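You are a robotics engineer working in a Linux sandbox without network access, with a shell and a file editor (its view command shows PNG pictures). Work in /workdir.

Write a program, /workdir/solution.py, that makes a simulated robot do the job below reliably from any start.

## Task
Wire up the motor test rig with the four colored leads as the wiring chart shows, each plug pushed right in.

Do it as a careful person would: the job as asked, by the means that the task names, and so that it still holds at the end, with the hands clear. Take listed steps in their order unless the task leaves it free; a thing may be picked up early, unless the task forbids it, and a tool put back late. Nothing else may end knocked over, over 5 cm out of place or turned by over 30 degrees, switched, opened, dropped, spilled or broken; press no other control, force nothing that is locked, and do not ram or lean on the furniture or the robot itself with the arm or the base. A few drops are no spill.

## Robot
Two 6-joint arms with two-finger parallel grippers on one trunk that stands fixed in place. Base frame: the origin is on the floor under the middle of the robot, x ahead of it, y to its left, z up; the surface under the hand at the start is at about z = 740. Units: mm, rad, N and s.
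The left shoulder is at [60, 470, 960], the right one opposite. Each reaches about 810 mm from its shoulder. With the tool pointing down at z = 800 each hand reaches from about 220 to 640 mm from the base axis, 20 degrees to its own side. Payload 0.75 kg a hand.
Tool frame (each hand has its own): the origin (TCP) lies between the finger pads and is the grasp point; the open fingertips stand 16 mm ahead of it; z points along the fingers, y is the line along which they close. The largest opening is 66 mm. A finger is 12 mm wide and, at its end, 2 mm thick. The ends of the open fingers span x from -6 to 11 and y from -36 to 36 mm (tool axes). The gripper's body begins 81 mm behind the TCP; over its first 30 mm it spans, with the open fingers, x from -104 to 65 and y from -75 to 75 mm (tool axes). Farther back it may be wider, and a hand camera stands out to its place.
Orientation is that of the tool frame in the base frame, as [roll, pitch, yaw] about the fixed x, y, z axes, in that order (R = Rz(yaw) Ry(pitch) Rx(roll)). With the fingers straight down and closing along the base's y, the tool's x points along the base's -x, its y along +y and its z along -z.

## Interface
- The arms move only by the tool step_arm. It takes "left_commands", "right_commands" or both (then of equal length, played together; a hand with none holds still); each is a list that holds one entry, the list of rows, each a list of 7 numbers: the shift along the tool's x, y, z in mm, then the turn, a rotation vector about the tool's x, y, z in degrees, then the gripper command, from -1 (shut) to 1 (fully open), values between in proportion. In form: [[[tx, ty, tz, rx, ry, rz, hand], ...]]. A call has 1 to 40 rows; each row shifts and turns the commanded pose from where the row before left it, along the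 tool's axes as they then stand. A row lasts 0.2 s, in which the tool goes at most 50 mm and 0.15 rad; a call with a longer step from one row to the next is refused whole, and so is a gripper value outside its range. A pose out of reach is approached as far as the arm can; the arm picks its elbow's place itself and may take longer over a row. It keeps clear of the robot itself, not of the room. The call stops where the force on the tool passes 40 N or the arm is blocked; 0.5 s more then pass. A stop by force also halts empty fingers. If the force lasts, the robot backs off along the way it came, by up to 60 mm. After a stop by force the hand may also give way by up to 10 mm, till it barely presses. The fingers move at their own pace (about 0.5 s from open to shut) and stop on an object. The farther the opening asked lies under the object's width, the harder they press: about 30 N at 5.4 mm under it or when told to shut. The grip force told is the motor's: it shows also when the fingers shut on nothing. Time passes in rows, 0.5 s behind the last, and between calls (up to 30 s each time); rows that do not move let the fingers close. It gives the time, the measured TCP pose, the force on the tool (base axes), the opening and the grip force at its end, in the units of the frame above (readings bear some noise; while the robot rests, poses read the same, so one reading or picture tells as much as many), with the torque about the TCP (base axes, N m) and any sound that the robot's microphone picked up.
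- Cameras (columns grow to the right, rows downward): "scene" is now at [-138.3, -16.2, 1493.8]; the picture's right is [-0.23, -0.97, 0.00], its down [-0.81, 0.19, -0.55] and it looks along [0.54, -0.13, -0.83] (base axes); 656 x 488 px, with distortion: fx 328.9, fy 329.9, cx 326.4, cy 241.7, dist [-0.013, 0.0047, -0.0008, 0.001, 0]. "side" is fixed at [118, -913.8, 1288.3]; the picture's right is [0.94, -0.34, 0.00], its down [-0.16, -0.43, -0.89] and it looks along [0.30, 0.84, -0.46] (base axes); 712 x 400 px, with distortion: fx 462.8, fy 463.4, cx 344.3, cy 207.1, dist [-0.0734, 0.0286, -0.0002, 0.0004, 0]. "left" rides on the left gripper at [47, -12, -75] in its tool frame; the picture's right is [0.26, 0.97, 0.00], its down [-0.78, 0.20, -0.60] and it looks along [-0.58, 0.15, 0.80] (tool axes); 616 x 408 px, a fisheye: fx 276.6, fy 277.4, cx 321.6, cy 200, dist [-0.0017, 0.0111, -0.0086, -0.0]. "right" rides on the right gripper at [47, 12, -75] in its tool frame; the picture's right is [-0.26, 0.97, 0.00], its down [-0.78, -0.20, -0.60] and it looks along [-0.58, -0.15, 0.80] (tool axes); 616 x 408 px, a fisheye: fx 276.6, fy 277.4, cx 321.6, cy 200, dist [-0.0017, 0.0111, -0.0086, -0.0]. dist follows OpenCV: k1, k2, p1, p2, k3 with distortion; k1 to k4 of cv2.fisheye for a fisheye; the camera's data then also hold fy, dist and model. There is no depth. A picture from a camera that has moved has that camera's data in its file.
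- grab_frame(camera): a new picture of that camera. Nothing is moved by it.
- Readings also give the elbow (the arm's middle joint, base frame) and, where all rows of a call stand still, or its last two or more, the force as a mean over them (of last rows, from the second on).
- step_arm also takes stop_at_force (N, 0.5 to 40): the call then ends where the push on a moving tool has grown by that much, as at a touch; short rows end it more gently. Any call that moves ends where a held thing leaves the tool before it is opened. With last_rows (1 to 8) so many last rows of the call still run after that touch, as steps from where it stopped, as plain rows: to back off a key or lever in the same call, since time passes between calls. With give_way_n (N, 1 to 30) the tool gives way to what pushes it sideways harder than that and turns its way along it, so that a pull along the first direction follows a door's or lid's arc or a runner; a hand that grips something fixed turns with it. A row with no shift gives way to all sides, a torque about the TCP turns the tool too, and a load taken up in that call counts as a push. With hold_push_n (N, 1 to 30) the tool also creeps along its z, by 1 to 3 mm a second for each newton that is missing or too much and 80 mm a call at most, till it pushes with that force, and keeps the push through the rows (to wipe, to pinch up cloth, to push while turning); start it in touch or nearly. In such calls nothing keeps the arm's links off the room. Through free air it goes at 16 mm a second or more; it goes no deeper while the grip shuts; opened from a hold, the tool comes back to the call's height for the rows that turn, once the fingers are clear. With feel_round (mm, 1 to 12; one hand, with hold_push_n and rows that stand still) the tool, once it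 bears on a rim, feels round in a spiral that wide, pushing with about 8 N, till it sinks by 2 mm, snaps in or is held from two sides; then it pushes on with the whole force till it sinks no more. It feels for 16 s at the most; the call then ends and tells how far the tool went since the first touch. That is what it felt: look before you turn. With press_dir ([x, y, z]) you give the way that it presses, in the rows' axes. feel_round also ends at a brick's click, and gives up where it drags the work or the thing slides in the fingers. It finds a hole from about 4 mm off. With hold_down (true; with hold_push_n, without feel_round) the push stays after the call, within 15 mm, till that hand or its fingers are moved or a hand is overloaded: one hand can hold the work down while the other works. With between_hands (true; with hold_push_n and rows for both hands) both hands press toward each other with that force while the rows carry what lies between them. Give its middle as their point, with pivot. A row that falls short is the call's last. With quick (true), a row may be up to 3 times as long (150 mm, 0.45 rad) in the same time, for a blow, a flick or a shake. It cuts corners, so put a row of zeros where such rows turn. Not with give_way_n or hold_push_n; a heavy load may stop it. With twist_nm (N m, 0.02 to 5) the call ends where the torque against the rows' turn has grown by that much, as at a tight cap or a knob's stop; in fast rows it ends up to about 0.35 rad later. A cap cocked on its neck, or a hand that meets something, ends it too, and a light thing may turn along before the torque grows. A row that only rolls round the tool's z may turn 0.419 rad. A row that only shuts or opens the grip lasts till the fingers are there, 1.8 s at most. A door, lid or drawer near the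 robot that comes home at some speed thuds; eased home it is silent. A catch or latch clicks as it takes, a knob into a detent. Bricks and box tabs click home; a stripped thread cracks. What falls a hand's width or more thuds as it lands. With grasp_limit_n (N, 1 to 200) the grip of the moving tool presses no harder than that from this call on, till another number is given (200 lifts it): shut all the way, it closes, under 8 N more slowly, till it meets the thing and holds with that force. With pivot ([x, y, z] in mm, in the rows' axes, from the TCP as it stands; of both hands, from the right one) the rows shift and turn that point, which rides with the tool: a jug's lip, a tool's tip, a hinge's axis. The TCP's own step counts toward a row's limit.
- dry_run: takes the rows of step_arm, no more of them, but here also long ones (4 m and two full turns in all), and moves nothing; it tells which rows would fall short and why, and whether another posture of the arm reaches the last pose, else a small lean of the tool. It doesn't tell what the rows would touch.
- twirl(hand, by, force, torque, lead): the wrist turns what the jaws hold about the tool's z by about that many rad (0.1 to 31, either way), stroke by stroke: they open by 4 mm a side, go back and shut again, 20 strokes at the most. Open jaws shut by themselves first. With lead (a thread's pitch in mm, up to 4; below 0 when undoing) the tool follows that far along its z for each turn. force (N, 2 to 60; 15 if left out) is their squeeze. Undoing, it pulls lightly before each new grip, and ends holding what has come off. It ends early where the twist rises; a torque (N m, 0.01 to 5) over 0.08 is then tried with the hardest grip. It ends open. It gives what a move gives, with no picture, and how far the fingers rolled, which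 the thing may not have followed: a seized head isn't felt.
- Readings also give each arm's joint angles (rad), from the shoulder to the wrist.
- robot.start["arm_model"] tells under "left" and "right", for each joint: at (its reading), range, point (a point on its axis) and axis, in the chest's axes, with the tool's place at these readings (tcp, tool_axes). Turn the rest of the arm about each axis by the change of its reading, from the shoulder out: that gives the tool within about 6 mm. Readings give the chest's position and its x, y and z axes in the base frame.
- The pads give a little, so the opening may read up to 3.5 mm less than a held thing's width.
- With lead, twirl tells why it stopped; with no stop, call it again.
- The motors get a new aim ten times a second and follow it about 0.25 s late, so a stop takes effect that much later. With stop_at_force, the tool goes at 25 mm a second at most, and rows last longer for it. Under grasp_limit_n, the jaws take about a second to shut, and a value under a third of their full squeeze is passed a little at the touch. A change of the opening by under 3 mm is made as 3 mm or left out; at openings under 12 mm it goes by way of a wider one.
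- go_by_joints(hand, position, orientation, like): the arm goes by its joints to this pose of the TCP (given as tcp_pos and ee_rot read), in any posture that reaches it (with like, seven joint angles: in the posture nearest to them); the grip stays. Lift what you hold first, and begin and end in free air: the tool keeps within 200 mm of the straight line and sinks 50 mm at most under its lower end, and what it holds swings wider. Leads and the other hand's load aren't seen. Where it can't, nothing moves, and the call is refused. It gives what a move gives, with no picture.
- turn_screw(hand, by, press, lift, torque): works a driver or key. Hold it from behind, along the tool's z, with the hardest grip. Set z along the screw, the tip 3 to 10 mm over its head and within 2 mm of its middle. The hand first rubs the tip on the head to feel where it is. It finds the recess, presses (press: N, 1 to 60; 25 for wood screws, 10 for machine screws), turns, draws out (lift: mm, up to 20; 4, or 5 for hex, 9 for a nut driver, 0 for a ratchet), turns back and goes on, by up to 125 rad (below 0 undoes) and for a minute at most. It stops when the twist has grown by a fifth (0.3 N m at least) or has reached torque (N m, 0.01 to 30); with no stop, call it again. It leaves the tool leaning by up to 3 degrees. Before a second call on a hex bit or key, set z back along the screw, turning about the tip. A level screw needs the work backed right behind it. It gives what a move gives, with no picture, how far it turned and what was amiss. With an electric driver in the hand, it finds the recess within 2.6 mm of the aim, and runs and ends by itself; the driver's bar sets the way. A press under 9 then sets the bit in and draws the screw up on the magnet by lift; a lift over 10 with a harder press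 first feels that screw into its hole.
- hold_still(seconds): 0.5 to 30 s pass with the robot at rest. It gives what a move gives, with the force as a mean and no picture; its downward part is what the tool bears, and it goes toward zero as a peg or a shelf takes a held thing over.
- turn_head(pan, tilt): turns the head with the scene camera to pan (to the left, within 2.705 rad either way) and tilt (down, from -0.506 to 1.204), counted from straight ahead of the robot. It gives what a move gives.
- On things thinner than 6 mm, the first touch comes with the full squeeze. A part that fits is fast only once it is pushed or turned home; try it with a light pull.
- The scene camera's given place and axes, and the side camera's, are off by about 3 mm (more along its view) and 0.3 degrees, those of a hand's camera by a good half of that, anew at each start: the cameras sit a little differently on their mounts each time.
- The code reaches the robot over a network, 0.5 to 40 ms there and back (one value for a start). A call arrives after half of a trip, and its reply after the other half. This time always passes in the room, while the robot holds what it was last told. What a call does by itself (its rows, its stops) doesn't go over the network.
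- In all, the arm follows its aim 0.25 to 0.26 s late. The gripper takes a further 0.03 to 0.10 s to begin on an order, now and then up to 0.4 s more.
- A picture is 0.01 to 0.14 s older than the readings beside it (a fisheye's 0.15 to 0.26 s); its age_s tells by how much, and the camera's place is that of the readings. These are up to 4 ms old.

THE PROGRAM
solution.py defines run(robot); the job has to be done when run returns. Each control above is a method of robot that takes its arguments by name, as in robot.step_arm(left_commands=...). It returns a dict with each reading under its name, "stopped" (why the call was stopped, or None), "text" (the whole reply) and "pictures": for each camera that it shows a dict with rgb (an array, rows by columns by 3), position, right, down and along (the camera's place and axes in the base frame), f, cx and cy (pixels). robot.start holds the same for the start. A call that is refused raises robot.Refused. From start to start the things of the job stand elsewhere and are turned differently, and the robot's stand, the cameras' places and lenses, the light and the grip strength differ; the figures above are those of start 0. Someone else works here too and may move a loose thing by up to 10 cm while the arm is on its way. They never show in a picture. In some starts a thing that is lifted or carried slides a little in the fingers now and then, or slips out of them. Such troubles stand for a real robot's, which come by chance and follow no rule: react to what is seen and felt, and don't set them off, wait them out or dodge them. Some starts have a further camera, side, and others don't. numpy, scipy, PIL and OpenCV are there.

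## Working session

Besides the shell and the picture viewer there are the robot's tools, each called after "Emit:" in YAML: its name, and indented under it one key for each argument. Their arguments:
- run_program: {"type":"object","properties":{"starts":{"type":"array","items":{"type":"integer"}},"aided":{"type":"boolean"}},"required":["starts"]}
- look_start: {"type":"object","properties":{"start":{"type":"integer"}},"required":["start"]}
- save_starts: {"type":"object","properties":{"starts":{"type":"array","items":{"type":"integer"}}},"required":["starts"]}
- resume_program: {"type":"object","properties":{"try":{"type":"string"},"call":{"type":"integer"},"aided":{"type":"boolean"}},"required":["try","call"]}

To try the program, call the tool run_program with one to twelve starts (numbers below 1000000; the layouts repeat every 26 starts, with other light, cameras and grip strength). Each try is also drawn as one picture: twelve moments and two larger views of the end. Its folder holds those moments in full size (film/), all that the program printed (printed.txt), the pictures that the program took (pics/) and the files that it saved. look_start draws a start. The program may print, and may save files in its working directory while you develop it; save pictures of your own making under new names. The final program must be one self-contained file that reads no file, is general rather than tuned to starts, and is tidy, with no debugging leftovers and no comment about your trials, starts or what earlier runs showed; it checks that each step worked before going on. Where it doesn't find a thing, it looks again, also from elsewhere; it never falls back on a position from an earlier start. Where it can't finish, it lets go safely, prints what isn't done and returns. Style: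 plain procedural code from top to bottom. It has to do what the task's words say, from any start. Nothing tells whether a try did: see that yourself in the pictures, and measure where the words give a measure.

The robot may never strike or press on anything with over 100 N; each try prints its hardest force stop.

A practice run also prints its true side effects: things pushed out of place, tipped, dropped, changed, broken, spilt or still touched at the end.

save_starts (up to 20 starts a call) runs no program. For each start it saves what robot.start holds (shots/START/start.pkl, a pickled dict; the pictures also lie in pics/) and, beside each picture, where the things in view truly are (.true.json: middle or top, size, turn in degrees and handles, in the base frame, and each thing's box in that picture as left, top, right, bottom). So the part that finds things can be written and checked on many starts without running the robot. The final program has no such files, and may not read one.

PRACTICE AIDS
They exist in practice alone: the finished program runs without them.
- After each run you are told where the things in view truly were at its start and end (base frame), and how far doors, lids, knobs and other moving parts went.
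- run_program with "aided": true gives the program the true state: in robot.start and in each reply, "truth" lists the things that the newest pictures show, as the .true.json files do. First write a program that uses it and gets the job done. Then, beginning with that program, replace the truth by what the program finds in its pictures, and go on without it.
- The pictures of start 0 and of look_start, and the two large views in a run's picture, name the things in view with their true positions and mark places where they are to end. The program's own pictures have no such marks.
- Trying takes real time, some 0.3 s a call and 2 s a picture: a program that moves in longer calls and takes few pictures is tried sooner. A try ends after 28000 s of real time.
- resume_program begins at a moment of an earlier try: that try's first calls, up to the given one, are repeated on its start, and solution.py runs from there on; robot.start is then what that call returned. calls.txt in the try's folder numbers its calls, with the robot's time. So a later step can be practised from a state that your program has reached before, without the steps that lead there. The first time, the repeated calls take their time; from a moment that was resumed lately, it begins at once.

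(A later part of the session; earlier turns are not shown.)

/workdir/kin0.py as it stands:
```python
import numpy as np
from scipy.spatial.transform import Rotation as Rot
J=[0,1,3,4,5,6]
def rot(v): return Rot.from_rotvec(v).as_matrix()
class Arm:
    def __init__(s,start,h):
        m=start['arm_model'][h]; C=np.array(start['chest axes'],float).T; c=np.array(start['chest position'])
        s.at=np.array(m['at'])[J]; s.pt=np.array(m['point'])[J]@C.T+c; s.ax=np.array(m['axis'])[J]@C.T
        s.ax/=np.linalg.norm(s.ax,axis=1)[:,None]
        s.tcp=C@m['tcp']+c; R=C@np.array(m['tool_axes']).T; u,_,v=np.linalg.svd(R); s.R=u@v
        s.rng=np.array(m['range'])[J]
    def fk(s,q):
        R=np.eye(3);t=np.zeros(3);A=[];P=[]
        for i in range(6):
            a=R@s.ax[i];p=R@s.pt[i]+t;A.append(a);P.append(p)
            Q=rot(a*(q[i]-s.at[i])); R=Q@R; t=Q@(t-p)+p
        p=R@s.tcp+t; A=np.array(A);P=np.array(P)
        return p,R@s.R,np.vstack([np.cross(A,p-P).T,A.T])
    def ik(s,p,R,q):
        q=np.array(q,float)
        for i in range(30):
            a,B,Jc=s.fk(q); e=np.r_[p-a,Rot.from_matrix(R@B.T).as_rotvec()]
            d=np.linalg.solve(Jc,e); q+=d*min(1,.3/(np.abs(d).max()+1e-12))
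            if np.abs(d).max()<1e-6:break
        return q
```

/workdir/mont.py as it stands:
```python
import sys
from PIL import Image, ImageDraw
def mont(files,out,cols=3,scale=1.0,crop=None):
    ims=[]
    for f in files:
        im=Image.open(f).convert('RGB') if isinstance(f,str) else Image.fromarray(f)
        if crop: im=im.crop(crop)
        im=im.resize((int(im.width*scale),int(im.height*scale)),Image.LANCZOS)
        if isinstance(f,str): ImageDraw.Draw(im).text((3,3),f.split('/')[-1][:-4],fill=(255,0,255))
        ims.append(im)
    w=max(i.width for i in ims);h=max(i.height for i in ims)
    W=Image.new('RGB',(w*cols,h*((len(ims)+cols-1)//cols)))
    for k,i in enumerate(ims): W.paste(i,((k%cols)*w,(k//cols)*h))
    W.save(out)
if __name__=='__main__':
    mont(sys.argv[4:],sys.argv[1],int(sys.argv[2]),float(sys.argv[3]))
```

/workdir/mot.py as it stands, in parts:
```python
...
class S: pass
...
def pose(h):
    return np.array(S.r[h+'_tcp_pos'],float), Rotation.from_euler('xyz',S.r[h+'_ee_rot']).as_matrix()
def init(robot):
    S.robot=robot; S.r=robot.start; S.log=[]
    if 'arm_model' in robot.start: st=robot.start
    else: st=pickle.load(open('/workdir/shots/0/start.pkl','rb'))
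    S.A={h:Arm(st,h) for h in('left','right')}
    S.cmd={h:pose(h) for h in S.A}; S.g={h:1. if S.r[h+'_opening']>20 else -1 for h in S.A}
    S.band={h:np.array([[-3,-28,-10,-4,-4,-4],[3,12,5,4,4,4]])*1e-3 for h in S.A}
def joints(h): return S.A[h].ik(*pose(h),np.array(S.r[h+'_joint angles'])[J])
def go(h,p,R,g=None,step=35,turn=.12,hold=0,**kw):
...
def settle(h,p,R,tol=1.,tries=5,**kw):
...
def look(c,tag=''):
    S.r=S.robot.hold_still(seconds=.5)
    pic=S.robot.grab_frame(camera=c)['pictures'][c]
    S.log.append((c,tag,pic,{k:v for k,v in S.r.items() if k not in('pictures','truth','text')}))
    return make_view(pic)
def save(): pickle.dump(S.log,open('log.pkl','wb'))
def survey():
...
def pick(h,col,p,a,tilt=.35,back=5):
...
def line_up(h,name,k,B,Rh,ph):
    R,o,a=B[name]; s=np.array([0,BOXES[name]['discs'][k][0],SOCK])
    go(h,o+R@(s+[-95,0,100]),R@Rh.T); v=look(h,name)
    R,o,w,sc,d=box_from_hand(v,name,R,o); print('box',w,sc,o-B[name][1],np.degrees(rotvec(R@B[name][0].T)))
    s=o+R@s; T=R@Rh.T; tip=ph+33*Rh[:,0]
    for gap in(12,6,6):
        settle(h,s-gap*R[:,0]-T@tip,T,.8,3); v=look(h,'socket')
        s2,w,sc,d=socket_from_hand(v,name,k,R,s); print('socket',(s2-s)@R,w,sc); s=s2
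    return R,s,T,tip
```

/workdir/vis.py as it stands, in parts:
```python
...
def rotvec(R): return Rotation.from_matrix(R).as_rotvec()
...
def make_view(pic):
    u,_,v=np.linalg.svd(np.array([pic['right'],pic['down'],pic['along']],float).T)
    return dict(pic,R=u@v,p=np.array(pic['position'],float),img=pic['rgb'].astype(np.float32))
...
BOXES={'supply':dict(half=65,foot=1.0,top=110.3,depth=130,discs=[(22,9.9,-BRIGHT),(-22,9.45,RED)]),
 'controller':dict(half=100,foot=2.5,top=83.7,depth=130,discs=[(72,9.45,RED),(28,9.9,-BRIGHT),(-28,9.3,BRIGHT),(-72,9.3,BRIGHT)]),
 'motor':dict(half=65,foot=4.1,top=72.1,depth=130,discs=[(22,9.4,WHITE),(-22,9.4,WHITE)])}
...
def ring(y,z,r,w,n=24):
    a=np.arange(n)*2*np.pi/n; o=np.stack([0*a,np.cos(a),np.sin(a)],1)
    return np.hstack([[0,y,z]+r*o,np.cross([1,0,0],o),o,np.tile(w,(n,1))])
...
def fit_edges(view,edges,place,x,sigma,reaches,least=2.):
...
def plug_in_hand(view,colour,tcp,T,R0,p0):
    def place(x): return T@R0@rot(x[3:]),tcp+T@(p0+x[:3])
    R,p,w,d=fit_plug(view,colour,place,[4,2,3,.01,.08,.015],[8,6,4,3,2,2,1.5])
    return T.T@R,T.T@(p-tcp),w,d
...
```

View /workdir/v/a.png

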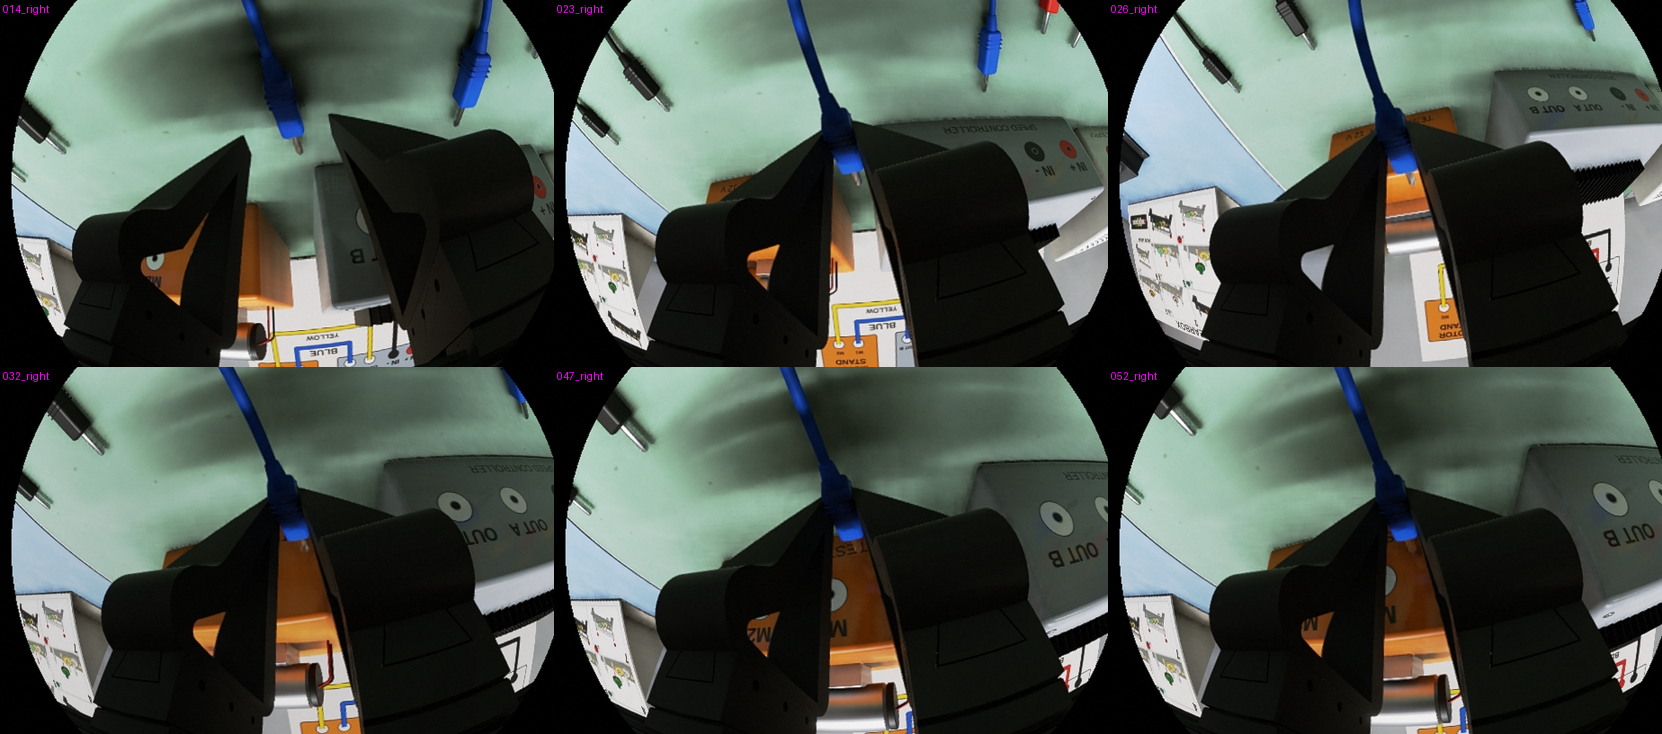

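```bash
cd /workdir && python - <<'E'
import re
s=open('mot.py').read()
s=s.replace("go(h,o+R@(s+[-95,0,100]),R@Rh.T); v=look(h,name)","go(h,o+R@(s+[-50,0,125]),R@Rh.T); v=look(h,name)")
s=s.replace("    for gap in(12,6,6):","    go(h,s-30*R[:,0]-T@tip,T)\n    for gap in(25,10,5,5):")
open('mot.py','w').write(s)
E
cat > solution.py <<'E'
import sys; sys.path.insert(0,'/workdir')
from mot import *
def run(robot):
    init(robot); B,P=survey(); h='right'
    Rh,ph=pick(h,'blue',*P['blue'][0])
    R,s,T,tip=line_up(h,'motor',0,B,Rh,ph)
    pickle.dump((R,s,T,tip,Rh,ph,S.cmd,S.band),open('state.pkl','wb'))
    save()
E
```

```text
(no output)
```

Emit:
run_program:
  starts: [0]

```text
start 0: the program ran to its end; ended at 44 s after 44 calls; force stops 0; side effects: rig blue lead b is still touched; picture: runs/010_start0/film.png
truly, at the start (base frame, mm): red lead middle [295.0, -43.0, 744.0]; red plug middle [400.0, 11.0, 745.0], turned -85.0 degrees; red plug middle [407.0, -79.0, 745.0], turned -85.0 degrees; black lead middle [343.0, -412.0, 743.0]; black plug middle [441.0, -349.0, 745.0], turned -80.0 degrees; black plug middle [458.0, -437.0, 745.0], turned -80.0 degrees; yellow lead middle [312.0, 26.0, 743.0]; yellow plug middle [426.0, 53.0, 745.0], turned -99.0 degrees; yellow plug middle [412.0, -36.0, 745.0], turned -99.0 degrees; blue lead middle [359.0, -179.0, 743.0]; blue plug middle [459.0, -117.0, 745.0], turned -81.0 degrees; blue plug middle [473.0, -206.0, 745.0], turned -81.0 degrees; bench supply middle [590.0, 99.0, 796.0], turned -89.0 degrees; speed controller middle [584.0, -95.0, 789.0], turned -90.0 degrees; motor stand middle [630.0, -294.0, 806.0], turned -84.0 degrees; distance sensor middle [468.0, 375.0, 763.0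], turned -90.0 degrees
truly, at the end (base frame, mm): red lead middle [295.0, -43.0, 744.0]; red plug middle [400.0, 11.0, 745.0], turned -85.0 degrees; red plug middle [407.0, -79.0, 745.0], turned -85.0 degrees; black lead middle [343.0, -412.0, 743.0]; black plug middle [441.0, -349.0, 745.0], turned -80.0 degrees; black plug middle [458.0, -437.0, 745.0], turned -80.0 degrees; yellow lead middle [312.0, 26.0, 743.0]; yellow plug middle [426.0, 53.0, 745.0], turned -99.0 degrees; yellow plug middle [412.0, -36.0, 745.0], turned -99.0 degrees; blue lead middle [399.0, -240.0, 755.0]; blue plug middle [465.0, -119.0, 745.0], turned -47.0 degrees; blue plug middle [521.0, -282.0, 787.0], turned -83.0 degrees; motor stand middle [630.0, -294.0, 806.0], turned -84.0 degrees; speed controller middle [584.0, -95.0, 789.0], turned -90.0 degrees; rover controller middle [339.0, 403.0, 749.0], turned -98.0 degrees; gear motor middle [338.0, 498.0, 751.0], turned -175.0 degrees
  settle [1.] [ 1.  -0.2  0.1]
plug [ 473.7 -212.6  738.6] 9.354416777973489 0.8333333333333334
  settle [1.6] [-0.1 -1.5 -0.6]
plug [ 474.2 -214.2  741.3] 9.083775335514947 0.8170059860651949
  settle [1.  1.5 1.1] [ 0.3  1.  -0.2]
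  stopped: stopped in row 6 (right hand): the force on the tool changed by as much as was asked; the commanded pose now lies on the row's line, as far along as the tool got
down [4.5 4.3 8.2] [0.8, -1.1, -0.9]
grip 9.9 30.0 [4.9 4.  9.2]
lift 9.9
held [ 5.1 -3.5 22.1] [ 2.  -1.6 23.5] [-0.   2.2  0.1] 0.4968031105090926
box 0.6858523741299615 0.8954119325747745 [-1.2 -2.2 -1.2] [1.5 1.5 0.4]
  settle [5.6 1.5 2.9] [-2.4 -1.3 -1. ]
socket [ 1.6 -6.3 -1.4] 1.0 0.9952939542478274
  settle [2.8 2.2 0.4] [ 0.4 -0.1 -0.2]
socket [0.2 0.  0.6] 0.6890673044726616 0.7930479882222627
  settle [1.9 1.5 1. ] [-0.4  0.8 -0.3]
socket [ 0.7 -0.2 -0.5] 0.7594768530086936 0.8649171069987996
  settle [1.1 1.4 1.4] [-0.2  0.   1.4]
socket [0.7 0.1 0. ] 0.6333333333333333 0.7207988502696382
```

```bash
cd /workdir && cat > /tmp/a.py <<'E'
import sys; sys.path.insert(0,'/workdir')
import pickle,cv2,numpy as np
from mont import mont
L=pickle.load(open(sys.argv[1]+'/log.pkl','rb'))
ims=[np.ascontiguousarray(np.clip(l[2]['rgb']*1.4,0,255).astype(np.uint8)) for l in L if l[0]!='scene']
a,b=int(sys.argv[2]),int(sys.argv[3])
crop=eval(sys.argv[5]) if len(sys.argv)>5 else None
mont(ims[a:b],'/workdir/v/a.png',3 if crop is None else 6,float(sys.argv[4]),crop)
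E
python /tmp/a.py runs/010_start0 2 8 0.85
```

```text
(no output)
```

View /workdir/v/a.png

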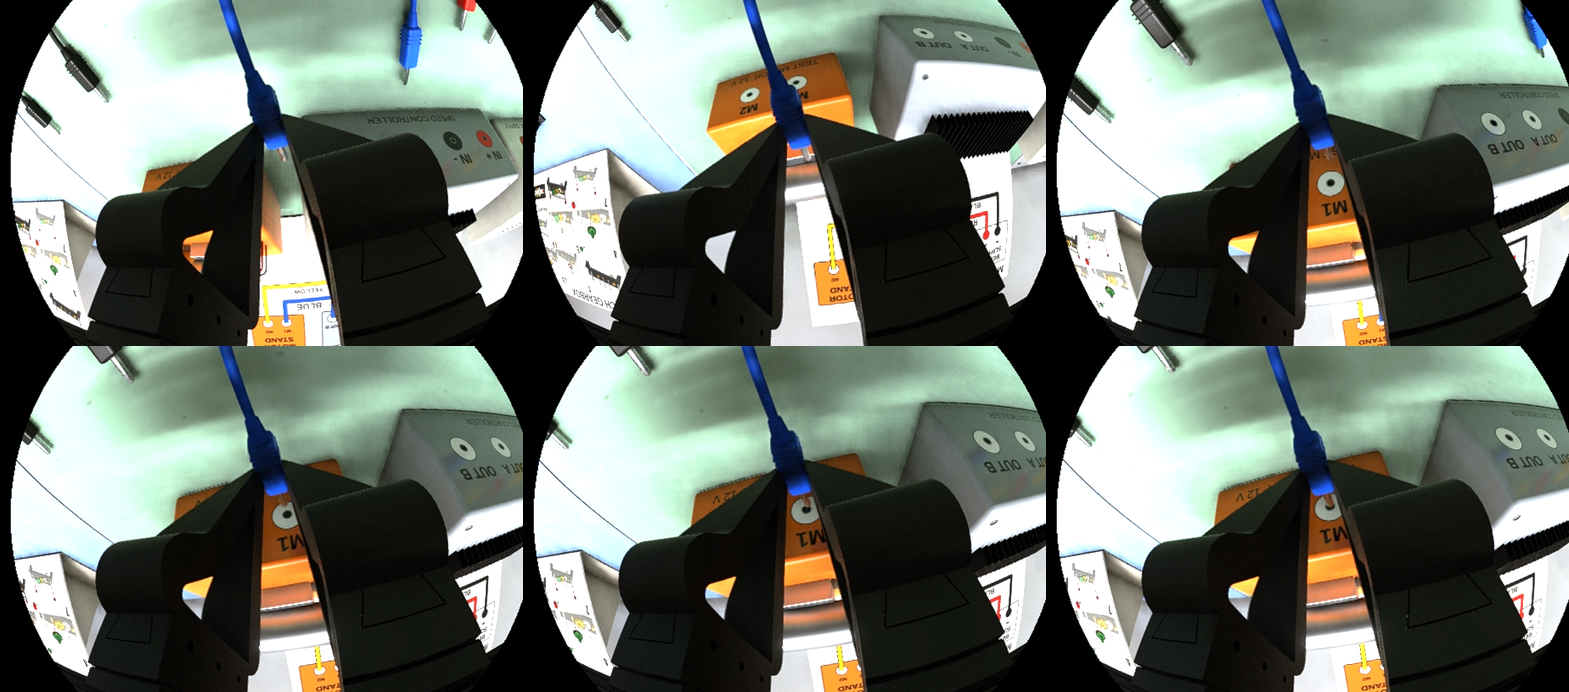

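```bash
cd /workdir && cat > /tmp/b.py <<'E'
import sys; sys.path.insert(0,'/workdir')
from mot import *
L=pickle.load(open('runs/010_start0/log.pkl','rb')); R,s,T,tip,Rh,ph,_,_=pickle.load(open('runs/010_start0/state.pkl','rb'))
for c,tag,pic,r in L[5:]:
    v=make_view(pic); S.r=r
    y,rr,w=BOXES['motor']['discs'][0]; E=ring(0,0,rr,w,48)
    sight=(s-v['p'])/((s-v['p'])@R[:,0])
    place=lambda x:(R,s+R[:,1:]@x[:2]+sight*x[2])
    x,w,d=fit_edges(v,lambda x:E,place,np.zeros(3),[3,3,30],[4,3,2,1.5])
    tp,Tt=pose('right')
    R1,p1,w1,d1=plug_in_hand(v,'blue',tp,Tt,Rh,ph)
    print(x,w.mean(),d['cov'],'sight',sight@R,np.linalg.norm(s-v['p']),'| plug',p1,p1+33*R1[:,0],np.degrees(rotvec(Rh.T@R1)),round(w1,2))
print(ph,tip)
E
python /tmp/b.py; python /tmp/a.py runs/010_start0 2 8 3 "(270,60,380,280)"; cat > solution.py <<'E'
import sys; sys.path.insert(0,'/workdir')
from mot import *
def run(robot):
    init(robot); h='right'
    R,s,T,tip,Rh,ph,S.cmd,S.band=pickle.load(open('/workdir/runs/010_start0/state.pkl','rb'))
    s=s+R@[7,0,-5]
    settle(h,s-4*R[:,0]-T@tip,T,.6,4); look(h,'push')
    def show(i):
        p,Q=pose(h); print(i,(p+Q@tip-s)@R,np.array(S.r[h+'_contact_force'])@R,S.r[h+'_opening'],[l for l in S.r['text'].split('\n') if 'ound' in l or 'lick' in l])
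    show(0)
    for i in range(16):
        c=S.cmd[h]; go(h,c[0]+R[:,0]*2,c[1],hold=2); show(i)
        if i%4==1: look(h,'push')
        if S.r['stopped']: break
    look(h,'push'); print(S.r['text'])
    save()
E
```

```text
[-0.2 -1.   1.7] 1.0 [0.1 0.2 1.6] sight [ 1.  -0.1 -0.5] 160.85909698120042 | plug [ 2.5 -2.1 23.5] [-28.6  -2.4  34.6] [-0.  -4.  -0.4] 0.58
[-0.4 -0.4  2.1] 0.6873432999853266 [0.2 0.2 2.3] sight [ 1.  -0.1 -0.6] 143.9291688092073 | plug [ 2.5 -1.2 23.4] [-28.1  -1.   35.6] [-0.  -1.7  0.5] 0.54
[-0.4 -0.4  2. ] 0.7916666666666666 [0.2 0.2 1.6] sight [ 1.  -0.1 -0.6] 140.253356491775 | plug [ 2.4 -1.5 23. ] [-28.   -1.4  35.8] [-0.  -0.7  0.3] 0.52
[-0.2  0.1  3. ] 0.7083333333333334 [0.2 0.2 2.2] sight [ 1.  -0.1 -0.6] 140.6871832477241 | plug [ 2.5 -1.5 23.2] [-27.9  -1.5  36.1] [-0.  -0.6  0.2] 0.57
[ 2.  -1.6 23.5] [-28.3  -1.7  36.7]
```

View /workdir/v/a.png

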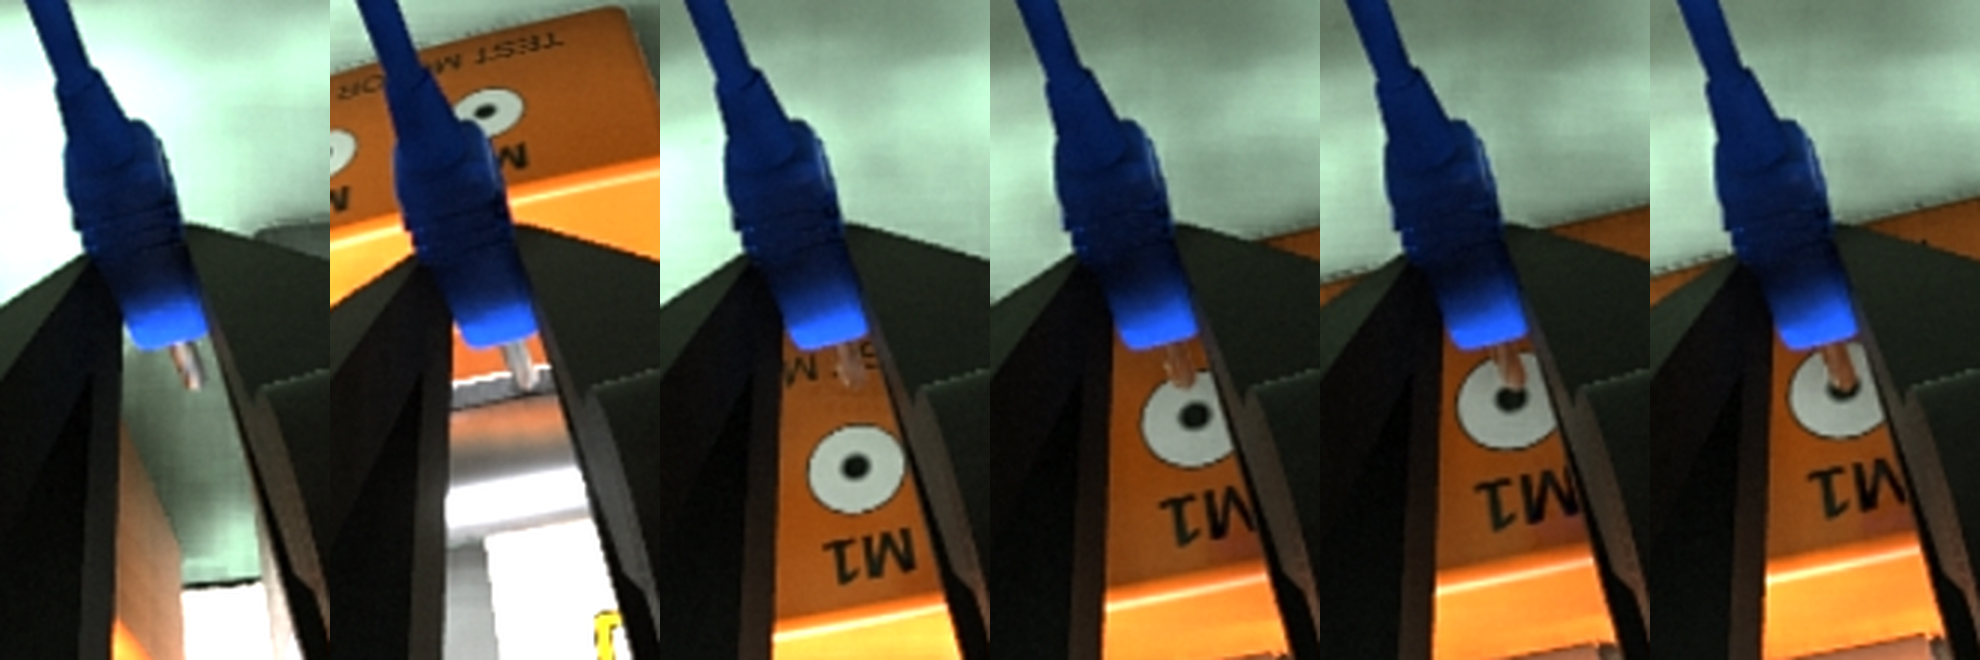

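Emit:
resume_program:
  try: "010_start0"
  call: 43

```text
start 0: the program ran to its end; ended at 72 s after 32 calls; force stops 0; side effects: rig blue lead b is still touched; picture: runs/011_start0/film.png
truly, at the start (base frame, mm): red lead middle [295.0, -43.0, 744.0]; red plug middle [400.0, 11.0, 745.0], turned -85.0 degrees; red plug middle [407.0, -79.0, 745.0], turned -85.0 degrees; black lead middle [343.0, -412.0, 743.0]; black plug middle [441.0, -349.0, 745.0], turned -80.0 degrees; black plug middle [458.0, -437.0, 745.0], turned -80.0 degrees; yellow lead middle [312.0, 26.0, 743.0]; yellow plug middle [426.0, 53.0, 745.0], turned -99.0 degrees; yellow plug middle [412.0, -36.0, 745.0], turned -99.0 degrees; blue lead middle [359.0, -179.0, 743.0]; blue plug middle [459.0, -117.0, 745.0], turned -81.0 degrees; blue plug middle [473.0, -206.0, 745.0], turned -81.0 degrees; bench supply middle [590.0, 99.0, 796.0], turned -89.0 degrees; speed controller middle [584.0, -95.0, 789.0], turned -90.0 degrees; motor stand middle [630.0, -294.0, 806.0], turned -84.0 degrees; distance sensor middle [468.0, 375.0, 763.0], turned -90.0 degrees
truly, at the end (base frame, mm): red lead middle [295.0, -43.0, 744.0]; red plug middle [400.0, 11.0, 745.0], turned -85.0 degrees; red plug middle [407.0, -79.0, 745.0], turned -85.0 degrees; black lead middle [343.0, -412.0, 743.0]; black plug middle [441.0, -349.0, 745.0], turned -80.0 degrees; black plug middle [458.0, -437.0, 745.0], turned -80.0 degrees; yellow lead middle [312.0, 26.0, 743.0]; yellow plug middle [426.0, 53.0, 745.0], turned -99.0 degrees; yellow plug middle [412.0, -36.0, 745.0], turned -99.0 degrees; blue lead middle [413.0, -240.0, 748.0]; blue plug middle [465.0, -119.0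, 745.0], turned -47.0 degrees; blue plug middle [544.0, -272.0, 780.0], turned -82.0 degrees; motor stand middle [639.0, -291.0, 806.0], turned -88.0 degrees; speed controller middle [584.0, -95.0, 789.0], turned -90.0 degrees; rover controller middle [339.0, 403.0, 749.0], turned -98.0 degrees; gear motor middle [338.0, 498.0, 751.0], turned -175.0 degrees
  settle [1.2 2.9 0.8 1.6] [0.6 0.3 1.4]
0 [-3.7  0.7  1.5] [ 4.1  1.6 -1.6] 9.9 []
0 [-3.6  0.7  1.6] [-0.2 -0.2 -1.9] 9.9 []
1 [-1.5  1.1  3.8] [-3.3 -1.3 -2. ] 9.9 []
2 [-0.8  1.4  5. ] [-5.7 -0.9 -1.9] 9.9 []
3 [-0.9  1.7  5.2] [-11.4  -1.7  -1.1] 9.9 []
4 [-1.   1.9  5.2] [-15.6  -2.    0.2] 9.9 []
5 [-0.8  2.1  5.1] [-20.9  -2.1   3.4] 9.9 []
6 [-0.5  2.2  5.1] [-25.6  -3.3   5.8] 9.9 []
7 [-0.3  2.5  2.9] [-26.7  -4.4   4.9] 9.9 []
8 [0.4 2.6 0.6] [-26.7  -3.8   5. ] 9.9 []
9 [ 1.2  2.1 -1.2] [-28.   -4.4   2.1] 9.9 []
10 [ 2.7  3.1 -3. ] [-26.9  -2.8   1.4] 9.9 []
11 [ 5.   4.2 -3.3] [-25.8  -2.1   0.2] 9.9 []
12 [ 6.2  4.8 -3.2] [-28.1  -1.2   0.2] 9.9 []
13 [ 8.8  6.4 -3.3] [-26.8  -0.4  -1. ] 9.9 []
14 [12.3  7.9 -2.4] [-20.8   0.4  -1. ] 9.9 []
15 [14.6  8.6 -1.6] [-22.   -0.7  -1. ] 9.9 []
t: 71.7
left_tcp_pos: [298.1, 417.2, 998.8]
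left_ee_rot: [-3.129, 0.253, -3.138]
left_contact_force: [-0.6, -0.1, -1.2]
left_mean force: [-0.15, 0.08, 0.11]
left_wrist_torque: [-0.02, -0.06, 0.03]
left_opening: 66.0
left_gripper_force: 0.0
left_joint angles: [0.262, -0.529, 0.0, 2.29, -0.059, 1.134, 0.281]
left_elbow: [-36.1, 496.2, 1249.0]
right_tcp_pos: [545.3, -278.9, 797.3]
right_ee_rot: [3.095, 0.365, -3.021]
right_contact_force: [-21.4, -2.3, -0.6]
right_mean force: [-21.22, -2.53, -0.36]
right_wrist_torque: [0.07, 0.04, 0.06]
right_opening: 9.9
right_gripper_force: 30.0
right_joint angles: [0.394, 0.6, 0.0, 1.658, -0.103, 0.522, 0.346]
right_elbow: [262.1, -385.8, 1173.9]
chest position: [-0.5, -0.1, 959.9]
chest axes: [[1.0, 0.0, 0.0003], [0.0, 1.0, 0.0], [-0.0003, 0.0, 1.0]]
head pan, tilt: [0.002, 0.85]
```

```bash
cd /workdir && cat >> mot.py <<'E'
def creep(h,p,R,hold=0,**kw):
    A=S.A[h]; band=S.band[h]
    q=joints(h); qt=A.ik(p,R,q); e=qt-q
    lag=np.clip(A.ik(*S.cmd[h],q)-q,band[0],band[1])
    qc=qt+np.where(e>.001,band[1],np.where(e<-.001,band[0],lag))
    go(h,*A.fk(qc)[:2],hold=hold,**kw)
    q2=joints(h)
    return e*1e3,(q2-q)*1e3,(qc-q2)*1e3
E
cat > solution.py <<'E'
import sys; sys.path.insert(0,'/workdir')
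from mot import *
def run(robot):
    init(robot); h='right'
    R,s,T,tip,Rh,ph,S.cmd,S.band=pickle.load(open('/workdir/runs/010_start0/state.pkl','rb'))
    print(S.band[h]*1e3)
    s=s+R@[6,0,-5]
    def show(i):
        p,Q=pose(h); print(i,(p+Q@tip-s)@R,np.array(S.r[h+'_contact_force'])@R,[l for l in S.r['text'].split('\n') if 'ound' in l or 'lick' in l],end=' ')
    for d in(-16,-12,-9,-6,-4,-2,0,2,4,6,8,10,13,16,19,22,25):
        o=creep(h,s+d*R[:,0]-T@tip,T); show(d); print(o[1][:3],o[2])
        if d in(-2,2,8,19): look(h,'push')
        if S.r['stopped']: break
    look(h,'push')
    save()
E
```

```text
(no output)
```

Emit:
resume_program:
  try: "010_start0"
  call: 43

```text
start 0: the program ran to its end; ended at 62 s after 27 calls; force stops 0; side effects: rig blue lead b is still touched; picture: runs/012_start0/film.png
truly, at the start (base frame, mm): red lead middle [295.0, -43.0, 744.0]; red plug middle [400.0, 11.0, 745.0], turned -85.0 degrees; red plug middle [407.0, -79.0, 745.0], turned -85.0 degrees; black lead middle [343.0, -412.0, 743.0]; black plug middle [441.0, -349.0, 745.0], turned -80.0 degrees; black plug middle [458.0, -437.0, 745.0], turned -80.0 degrees; yellow lead middle [312.0, 26.0, 743.0]; yellow plug middle [426.0, 53.0, 745.0], turned -99.0 degrees; yellow plug middle [412.0, -36.0, 745.0], turned -99.0 degrees; blue lead middle [359.0, -179.0, 743.0]; blue plug middle [459.0, -117.0, 745.0], turned -81.0 degrees; blue plug middle [473.0, -206.0, 745.0], turned -81.0 degrees; bench supply middle [590.0, 99.0, 796.0], turned -89.0 degrees; speed controller middle [584.0, -95.0, 789.0], turned -90.0 degrees; motor stand middle [630.0, -294.0, 806.0], turned -84.0 degrees; distance sensor middle [468.0, 375.0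, 763.0], turned -90.0 degrees
truly, at the end (base frame, mm): red lead middle [295.0, -43.0, 744.0]; red plug middle [400.0, 11.0, 745.0], turned -85.0 degrees; red plug middle [407.0, -79.0, 745.0], turned -85.0 degrees; black lead middle [343.0, -412.0, 743.0]; black plug middle [441.0, -349.0, 745.0], turned -80.0 degrees; black plug middle [458.0, -437.0, 745.0], turned -80.0 degrees; yellow lead middle [312.0, 26.0, 743.0]; yellow plug middle [426.0, 53.0, 745.0], turned -99.0 degrees; yellow plug middle [412.0, -36.0, 745.0], turned -99.0 degrees; blue lead middle [414.0, -243.0, 752.0]; blue plug middle [465.0, -119.0, 745.0], turned -47.0 degrees; blue plug middle [546.0, -280.0, 779.0], turned -84.0 degrees; motor stand middle [630.0, -294.0, 806.0], turned -84.0 degrees; speed controller middle [584.0, -95.0, 789.0], turned -90.0 degrees; rover controller middle [339.0, 403.0, 749.0], turned -98.0 degrees; gear motor middle [338.0, 498.0, 751.0], turned -175.0 degrees
[[ -1.5 -26.3  -9.2 -10.2 -13.7   3.1]
 [  3.6  18.7   8.1  -2.   -3.8  13.2]]
-16 [-16.9  -0.5  -1.8] [-0.9 -0.5  1.9] [] [ 3.9  8.5 26.4] [  4.5  17.3   2.4 -10.7  -5.7  12.7]
-12 [-12.5   0.3  -1. ] [-5.5 -1.3  1.1] [] [ -2.1  10.3 -26.2] [ -1.1  16.3  -6.2 -10.7  -9.    9.8]
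-9 [-7.5  0.2  0. ] [-4.6 -2.7  0.9] [] [ -2.2   8.5 -18.9] [ -0.9  14.7  -0.5 -13.  -15.4  12.7]
-6 [-3.9  0.4  0.5] [-6.6 -1.1  2.2] [] [ -1.9   6.8 -13.4] [ -0.9  14.9  -0.3 -11.9 -17.5   7. ]
-4 [-3.6  0.2  0.5] [-3.6 -0.2  2.2] [] [-0.7  0.7 -0.9] [ -1.   15.2   0.7 -10.1 -13.6   8.4]
-2 [-2.1  0.5 -0. ] [-6.2 -1.2  0.6] [] [ -2.8   5.5 -10.8] [  0.   18.2  -6.4 -15.7  -7.8  17.3]
0 [ 1.3 -0.5  0.1] [-6.3 -2.   1.7] [] [  0.1   6.7 -11.2] [  0.3  15.7  -2.6  -6.3 -13.7   4.2]
2 [ 1.4 -0.3 -0.3] [-11.9  -3.2   4.2] [] [-0.9  1.9 -3.3] [ -1.6  18.5  -8.3  -2.  -18.3  -0.4]
4 [ 1.6 -0.4 -0.5] [-15.4  -3.9   6. ] [] [-0.6  1.9 -5.3] [ -2.5  21.1 -11.5  -3.7 -22.7  -1.8]
6 [ 5.5 -1.1 -0.1] [-10.2  -3.9   3.9] [] [ -3.7   7.3 -14. ] [ -0.1  18.6  -6.6  -5.5 -22.    0.8]
8 [ 7.7 -1.1 -0.2] [-8.5 -2.8  3.5] [] [ -1.3   5.7 -10.2] [  1.4  17.8  -5.6  -7.2 -22.2   0.9]
10 [10.3 -1.2  0. ] [-8.5 -4.6  2.5] [] [-1.7  3.7 -6. ] [  3.3  18.2  -8.   -1.1 -15.4   0.9]
13 [11.3 -1.  -0.4] [-11.6  -4.1   4.7] [] [ -2.    5.7 -14.4] [  5.4  19.8  -7.5 -11.6 -16.4  10. ]
16 [13.5 -0.8 -0.6] [-16.2  -4.4   7.5] [] [ -1.3   6.5 -12.3] [  5.3  20.7  -9.2 -21.7 -27.2  20.4]
19 [13.8 -0.8 -1.1] [-25.4  -4.4  13. ] [] [ 0.6  2.4 -3.7] [  3.   25.6 -19.6 -16.1 -24.6  12.9]
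22 [14.8 -0.6 -2.2] [-29.5  -5.3  13. ] [] [ -0.2   6.4 -11.7] [ -3.6  25.8 -20.6 -16.9 -32.2   4.4]
25 [16.4 -0.6 -3.4] [-31.2  -6.   12.8] [] [ -0.4   8.  -12.1] [ -5.   25.3 -22.8 -14.2 -34.1   0.5]
```

```bash
cd /workdir && python /tmp/a.py runs/012_start0 0 8 3 "(270,60,380,280)"; ls runs/012_start0/film; grep -h -o '"name": "[a-z ]*plug"[^}]*}' shots/0/pics/*scene.true.json | head -2; python -c "
import json;d=json.load(open('/workdir/shots/0/pics/000_scene.true.json'));print([t for t in d['things'] if t['name'] in('motor stand','blue plug','speed controller')])"
```

```text
00_43s.png
01_43s.png
02_48s.png
03_48s.png
04_48s.png
05_54s.png
06_54s.png
07_60s.png
08_60s.png
09_60s.png
10_62s.png
11_62s.png
"name": "red plug", "centre": [400.0, 11.0, 745.0], "size": [11.0, 11.0, 60.0], "yaw": -85.0, "tilt": 90, "foot_top_z": [740.0, 751.0], "box": [270, 227, 276, 244]}
"name": "red plug", "centre": [407.0, -79.0, 745.0], "size": [11.0, 11.0, 60.0], "yaw": -85.0, "tilt": 90, "foot_top_z": [740.0, 751.0], "box": [300, 219, 308, 236]}
[{'name': 'blue plug', 'centre': [459.0, -117.0, 745.0], 'size': [11.0, 11.0, 60.0], 'yaw': -81.0, 'tilt': 90, 'foot_top_z': [740.0, 751.0], 'box': [309, 203, 317, 219]}, {'name': 'blue plug', 'centre': [473.0, -206.0, 745.0], 'size': [11.0, 11.0, 60.0], 'yaw': -81.0, 'tilt': 90, 'foot_top_z': [740.0, 751.0], 'box': [337, 195, 346, 210]}, {'name': 'speed controller', 'centre': [584.0, -95.0, 789.0], 'size': [200.0, 130.0, 98.0], 'yaw': -90.0, 'tilt': 0, 'foot_top_z': [740.0, 838.0], 'box': [261, 143, 335, 203]}, {'name': 'motor stand', 'centre': [630.0, -294.0, 806.0], 'size': [130.0, 130.0, 132.0], 'yaw': -84.0, 'tilt': 0, 'foot_top_z': [740.0, 872.0], 'box': [331, 124, 385, 181]}]
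```

View /workdir/v/a.png

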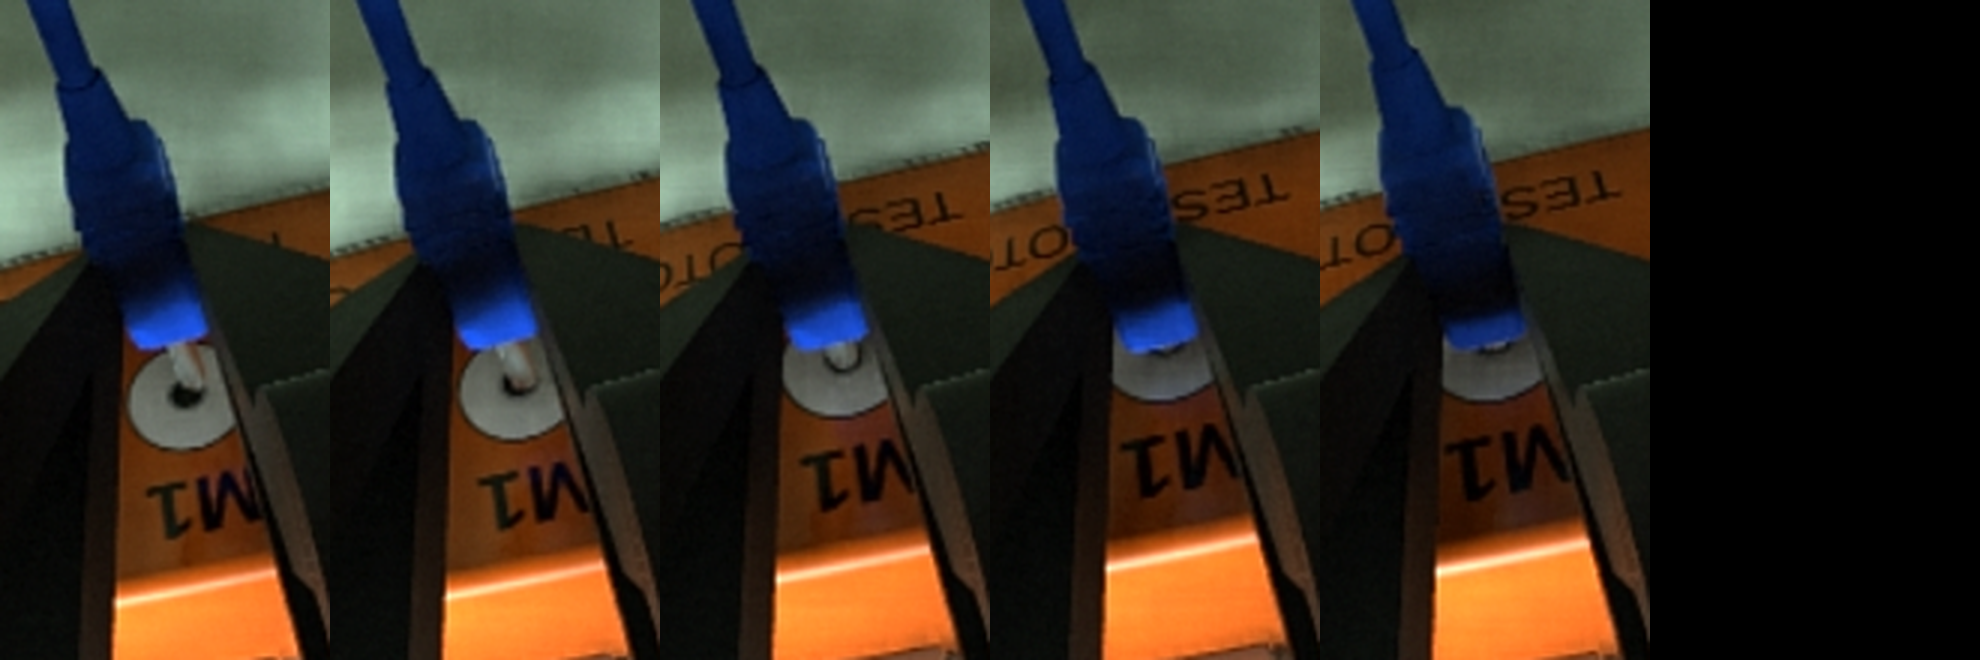

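View /workdir/runs/012_start0/film.png

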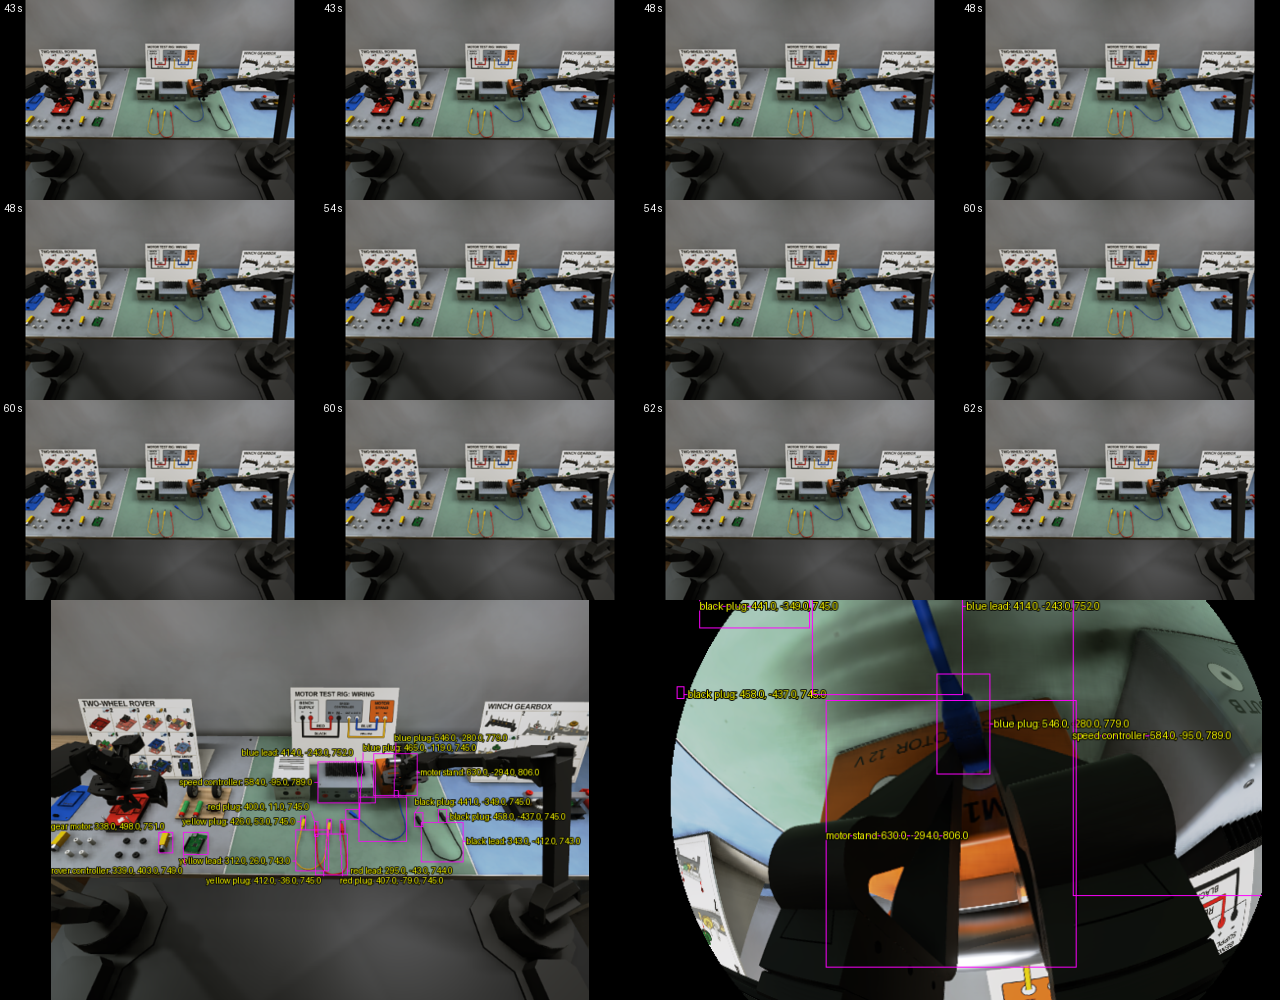

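```bash
cd /workdir && cat runs/012_start0/calls.txt | tr '\n' ';' | cut -c1-1800; cat > solution.py <<'E'
import sys; sys.path.insert(0,'/workdir')
from mot import *
def run(robot):
    init(robot); h='right'
    R,s,T,tip,Rh,ph,_,S.band=pickle.load(open('/workdir/runs/010_start0/state.pkl','rb'))
    s=s+R@[6,0,-5]
    def show(i):
        p,Q=pose(h); print(i,(p+Q@tip-s)@R,np.array(S.r[h+'_contact_force'])@R,S.r['t'],S.r['stopped'],[l for l in S.r['text'].split('\n') if not l.startswith(('left','right','chest','head','t:'))])
    show(0)
    for f in(15,22):
        S.r=robot.step_arm(right_commands=[[[0,0,0,0,0,0,-1]]*5],hold_push_n=f,feel_round=4,press_dir=[float(x) for x in Rh[:,0]])
        show(f); look(h,'push')
    save()
E
```

```text
1 2.4 s step_arm;2 3.5 s step_arm;3 4.7 s turn_head;4 5.7 s hold_still;5 5.8 s grab_frame;6 14.5 s step_arm;7 15.5 s step_arm;8 16.6 s hold_still;9 16.6 s grab_frame;10 17.6 s step_arm;11 18.7 s hold_still;12 18.7 s grab_frame;13 19.6 s step_arm;14 20.3 s step_arm;15 21.1 s step_arm;16 22.8 s step_arm;17 24.4 s step_arm;18 25.5 s step_arm;19 26.6 s hold_still;20 26.6 s grab_frame;21 28.0 s step_arm;22 29.0 s hold_still;23 29.0 s grab_frame;24 30.3 s step_arm;25 31.1 s step_arm;26 31.8 s step_arm;27 32.6 s step_arm;28 33.7 s hold_still;29 33.7 s grab_frame;30 34.5 s step_arm;31 35.2 s step_arm;32 36.0 s step_arm;33 37.0 s hold_still;34 37.0 s grab_frame;35 37.8 s step_arm;36 38.6 s step_arm;37 39.3 s step_arm;38 40.4 s hold_still;39 40.4 s grab_frame;40 41.2 s step_arm;41 41.9 s step_arm;42 42.7 s step_arm;43 43.7 s hold_still;44 44.7 s step_arm;45 45.4 s step_arm;46 46.1 s step_arm;47 46.9 s step_arm;48 47.6 s step_arm;49 48.4 s step_arm;50 49.4 s hold_still;51 49.5 s grab_frame;52 50.2 s step_arm;53 51.0 s step_arm;54 52.0 s hold_still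;55 52.0 s grab_frame;56 52.8 s step_arm;57 53.5 s step_arm;58 54.3 s step_arm;59 55.3 s hold_still;60 55.3 s grab_frame;61 56.1 s step_arm;62 56.8 s step_arm;63 57.8 s step_arm;64 58.5 s step_arm;65 59.5 s hold_still;66 59.6 s grab_frame;67 60.3 s step_arm;68 61.1 s step_arm;69 62.1 s hold_still;70 62.1 s grab_frame;
```

Emit:
resume_program:
  try: "012_start0"
  call: 50

```text
start 0: the program ran to its end; ended at 63 s after 6 calls; force stops 0; side effects: rig blue lead b is still touched; picture: runs/013_start0/film.png
truly, at the start (base frame, mm): red lead middle [295.0, -43.0, 744.0]; red plug middle [400.0, 11.0, 745.0], turned -85.0 degrees; red plug middle [407.0, -79.0, 745.0], turned -85.0 degrees; black lead middle [343.0, -412.0, 743.0]; black plug middle [441.0, -349.0, 745.0], turned -80.0 degrees; black plug middle [458.0, -437.0, 745.0], turned -80.0 degrees; yellow lead middle [312.0, 26.0, 743.0]; yellow plug middle [426.0, 53.0, 745.0], turned -99.0 degrees; yellow plug middle [412.0, -36.0, 745.0], turned -99.0 degrees; blue lead middle [359.0, -179.0, 743.0]; blue plug middle [459.0, -117.0, 745.0], turned -81.0 degrees; blue plug middle [473.0, -206.0, 745.0], turned -81.0 degrees; bench supply middle [590.0, 99.0, 796.0], turned -89.0 degrees; speed controller middle [584.0, -95.0, 789.0], turned -90.0 degrees; motor stand middle [630.0, -294.0, 806.0], turned -84.0 degrees; distance sensor middle [468.0, 375.0, 763.0], turned -90.0 degrees
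truly, at the end (base frame, mm): red lead middle [295.0, -43.0, 744.0]; red plug middle [400.0, 11.0, 745.0], turned -85.0 degrees; red plug middle [407.0, -79.0, 745.0], turned -85.0 degrees; black lead middle [343.0, -412.0, 743.0]; black plug middle [441.0, -349.0, 745.0], turned -80.0 degrees; black plug middle [458.0, -437.0, 745.0], turned -80.0 degrees; yellow lead middle [312.0, 26.0, 743.0]; yellow plug middle [426.0, 53.0, 745.0], turned -99.0 degrees; yellow plug middle [412.0, -36.0, 745.0], turned -99.0 degrees; blue lead middle [417.0, -244.0, 752.0]; blue plug middle [465.0, -119.0, 745.0], turned -47.0 degrees; blue plug middle [551.0, -280.0, 780.0], turned -84.0 degrees; motor stand middle [630.0, -294.0, 806.0], turned -84.0 degrees; speed controller middle [584.0, -95.0, 789.0], turned -90.0 degrees; rover controller middle [339.0, 403.0, 749.0], turned -98.0 degrees; gear motor middle [338.0, 498.0, 751.0], turned -175.0 degrees
0 [-1.8  0.4  0.2] [-5.9 -2.1  0.5] 49.4 None []
15 [13.5 -0.4 -2. ] [-3.1 -0.7  7.3] 53.6 stopped in row 5 (right hand): it sank and bears again, or is held from two sides; the commanded pose is now the measured one ['the right tool went since the first touch: [13.6, 0.3, 0.1]', 'stopped in row 5 (right hand): it sank and bears again, or is held from two sides; the commanded pose is now the measured one']
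22 [19.2 -0.  -3.3] [-3.4 -1.7  7.5] 62.0 stopped in row 5 (right hand): it sank and bears again, or is held from two sides; the commanded pose is now the measured one ['the right tool went since the first touch: [6.2, 0.6, -0.5]', 'heard: snap', 'stopped in row 5 (right hand): it sank and bears again, or is held from two sides; the commanded pose is now the measured one']
```

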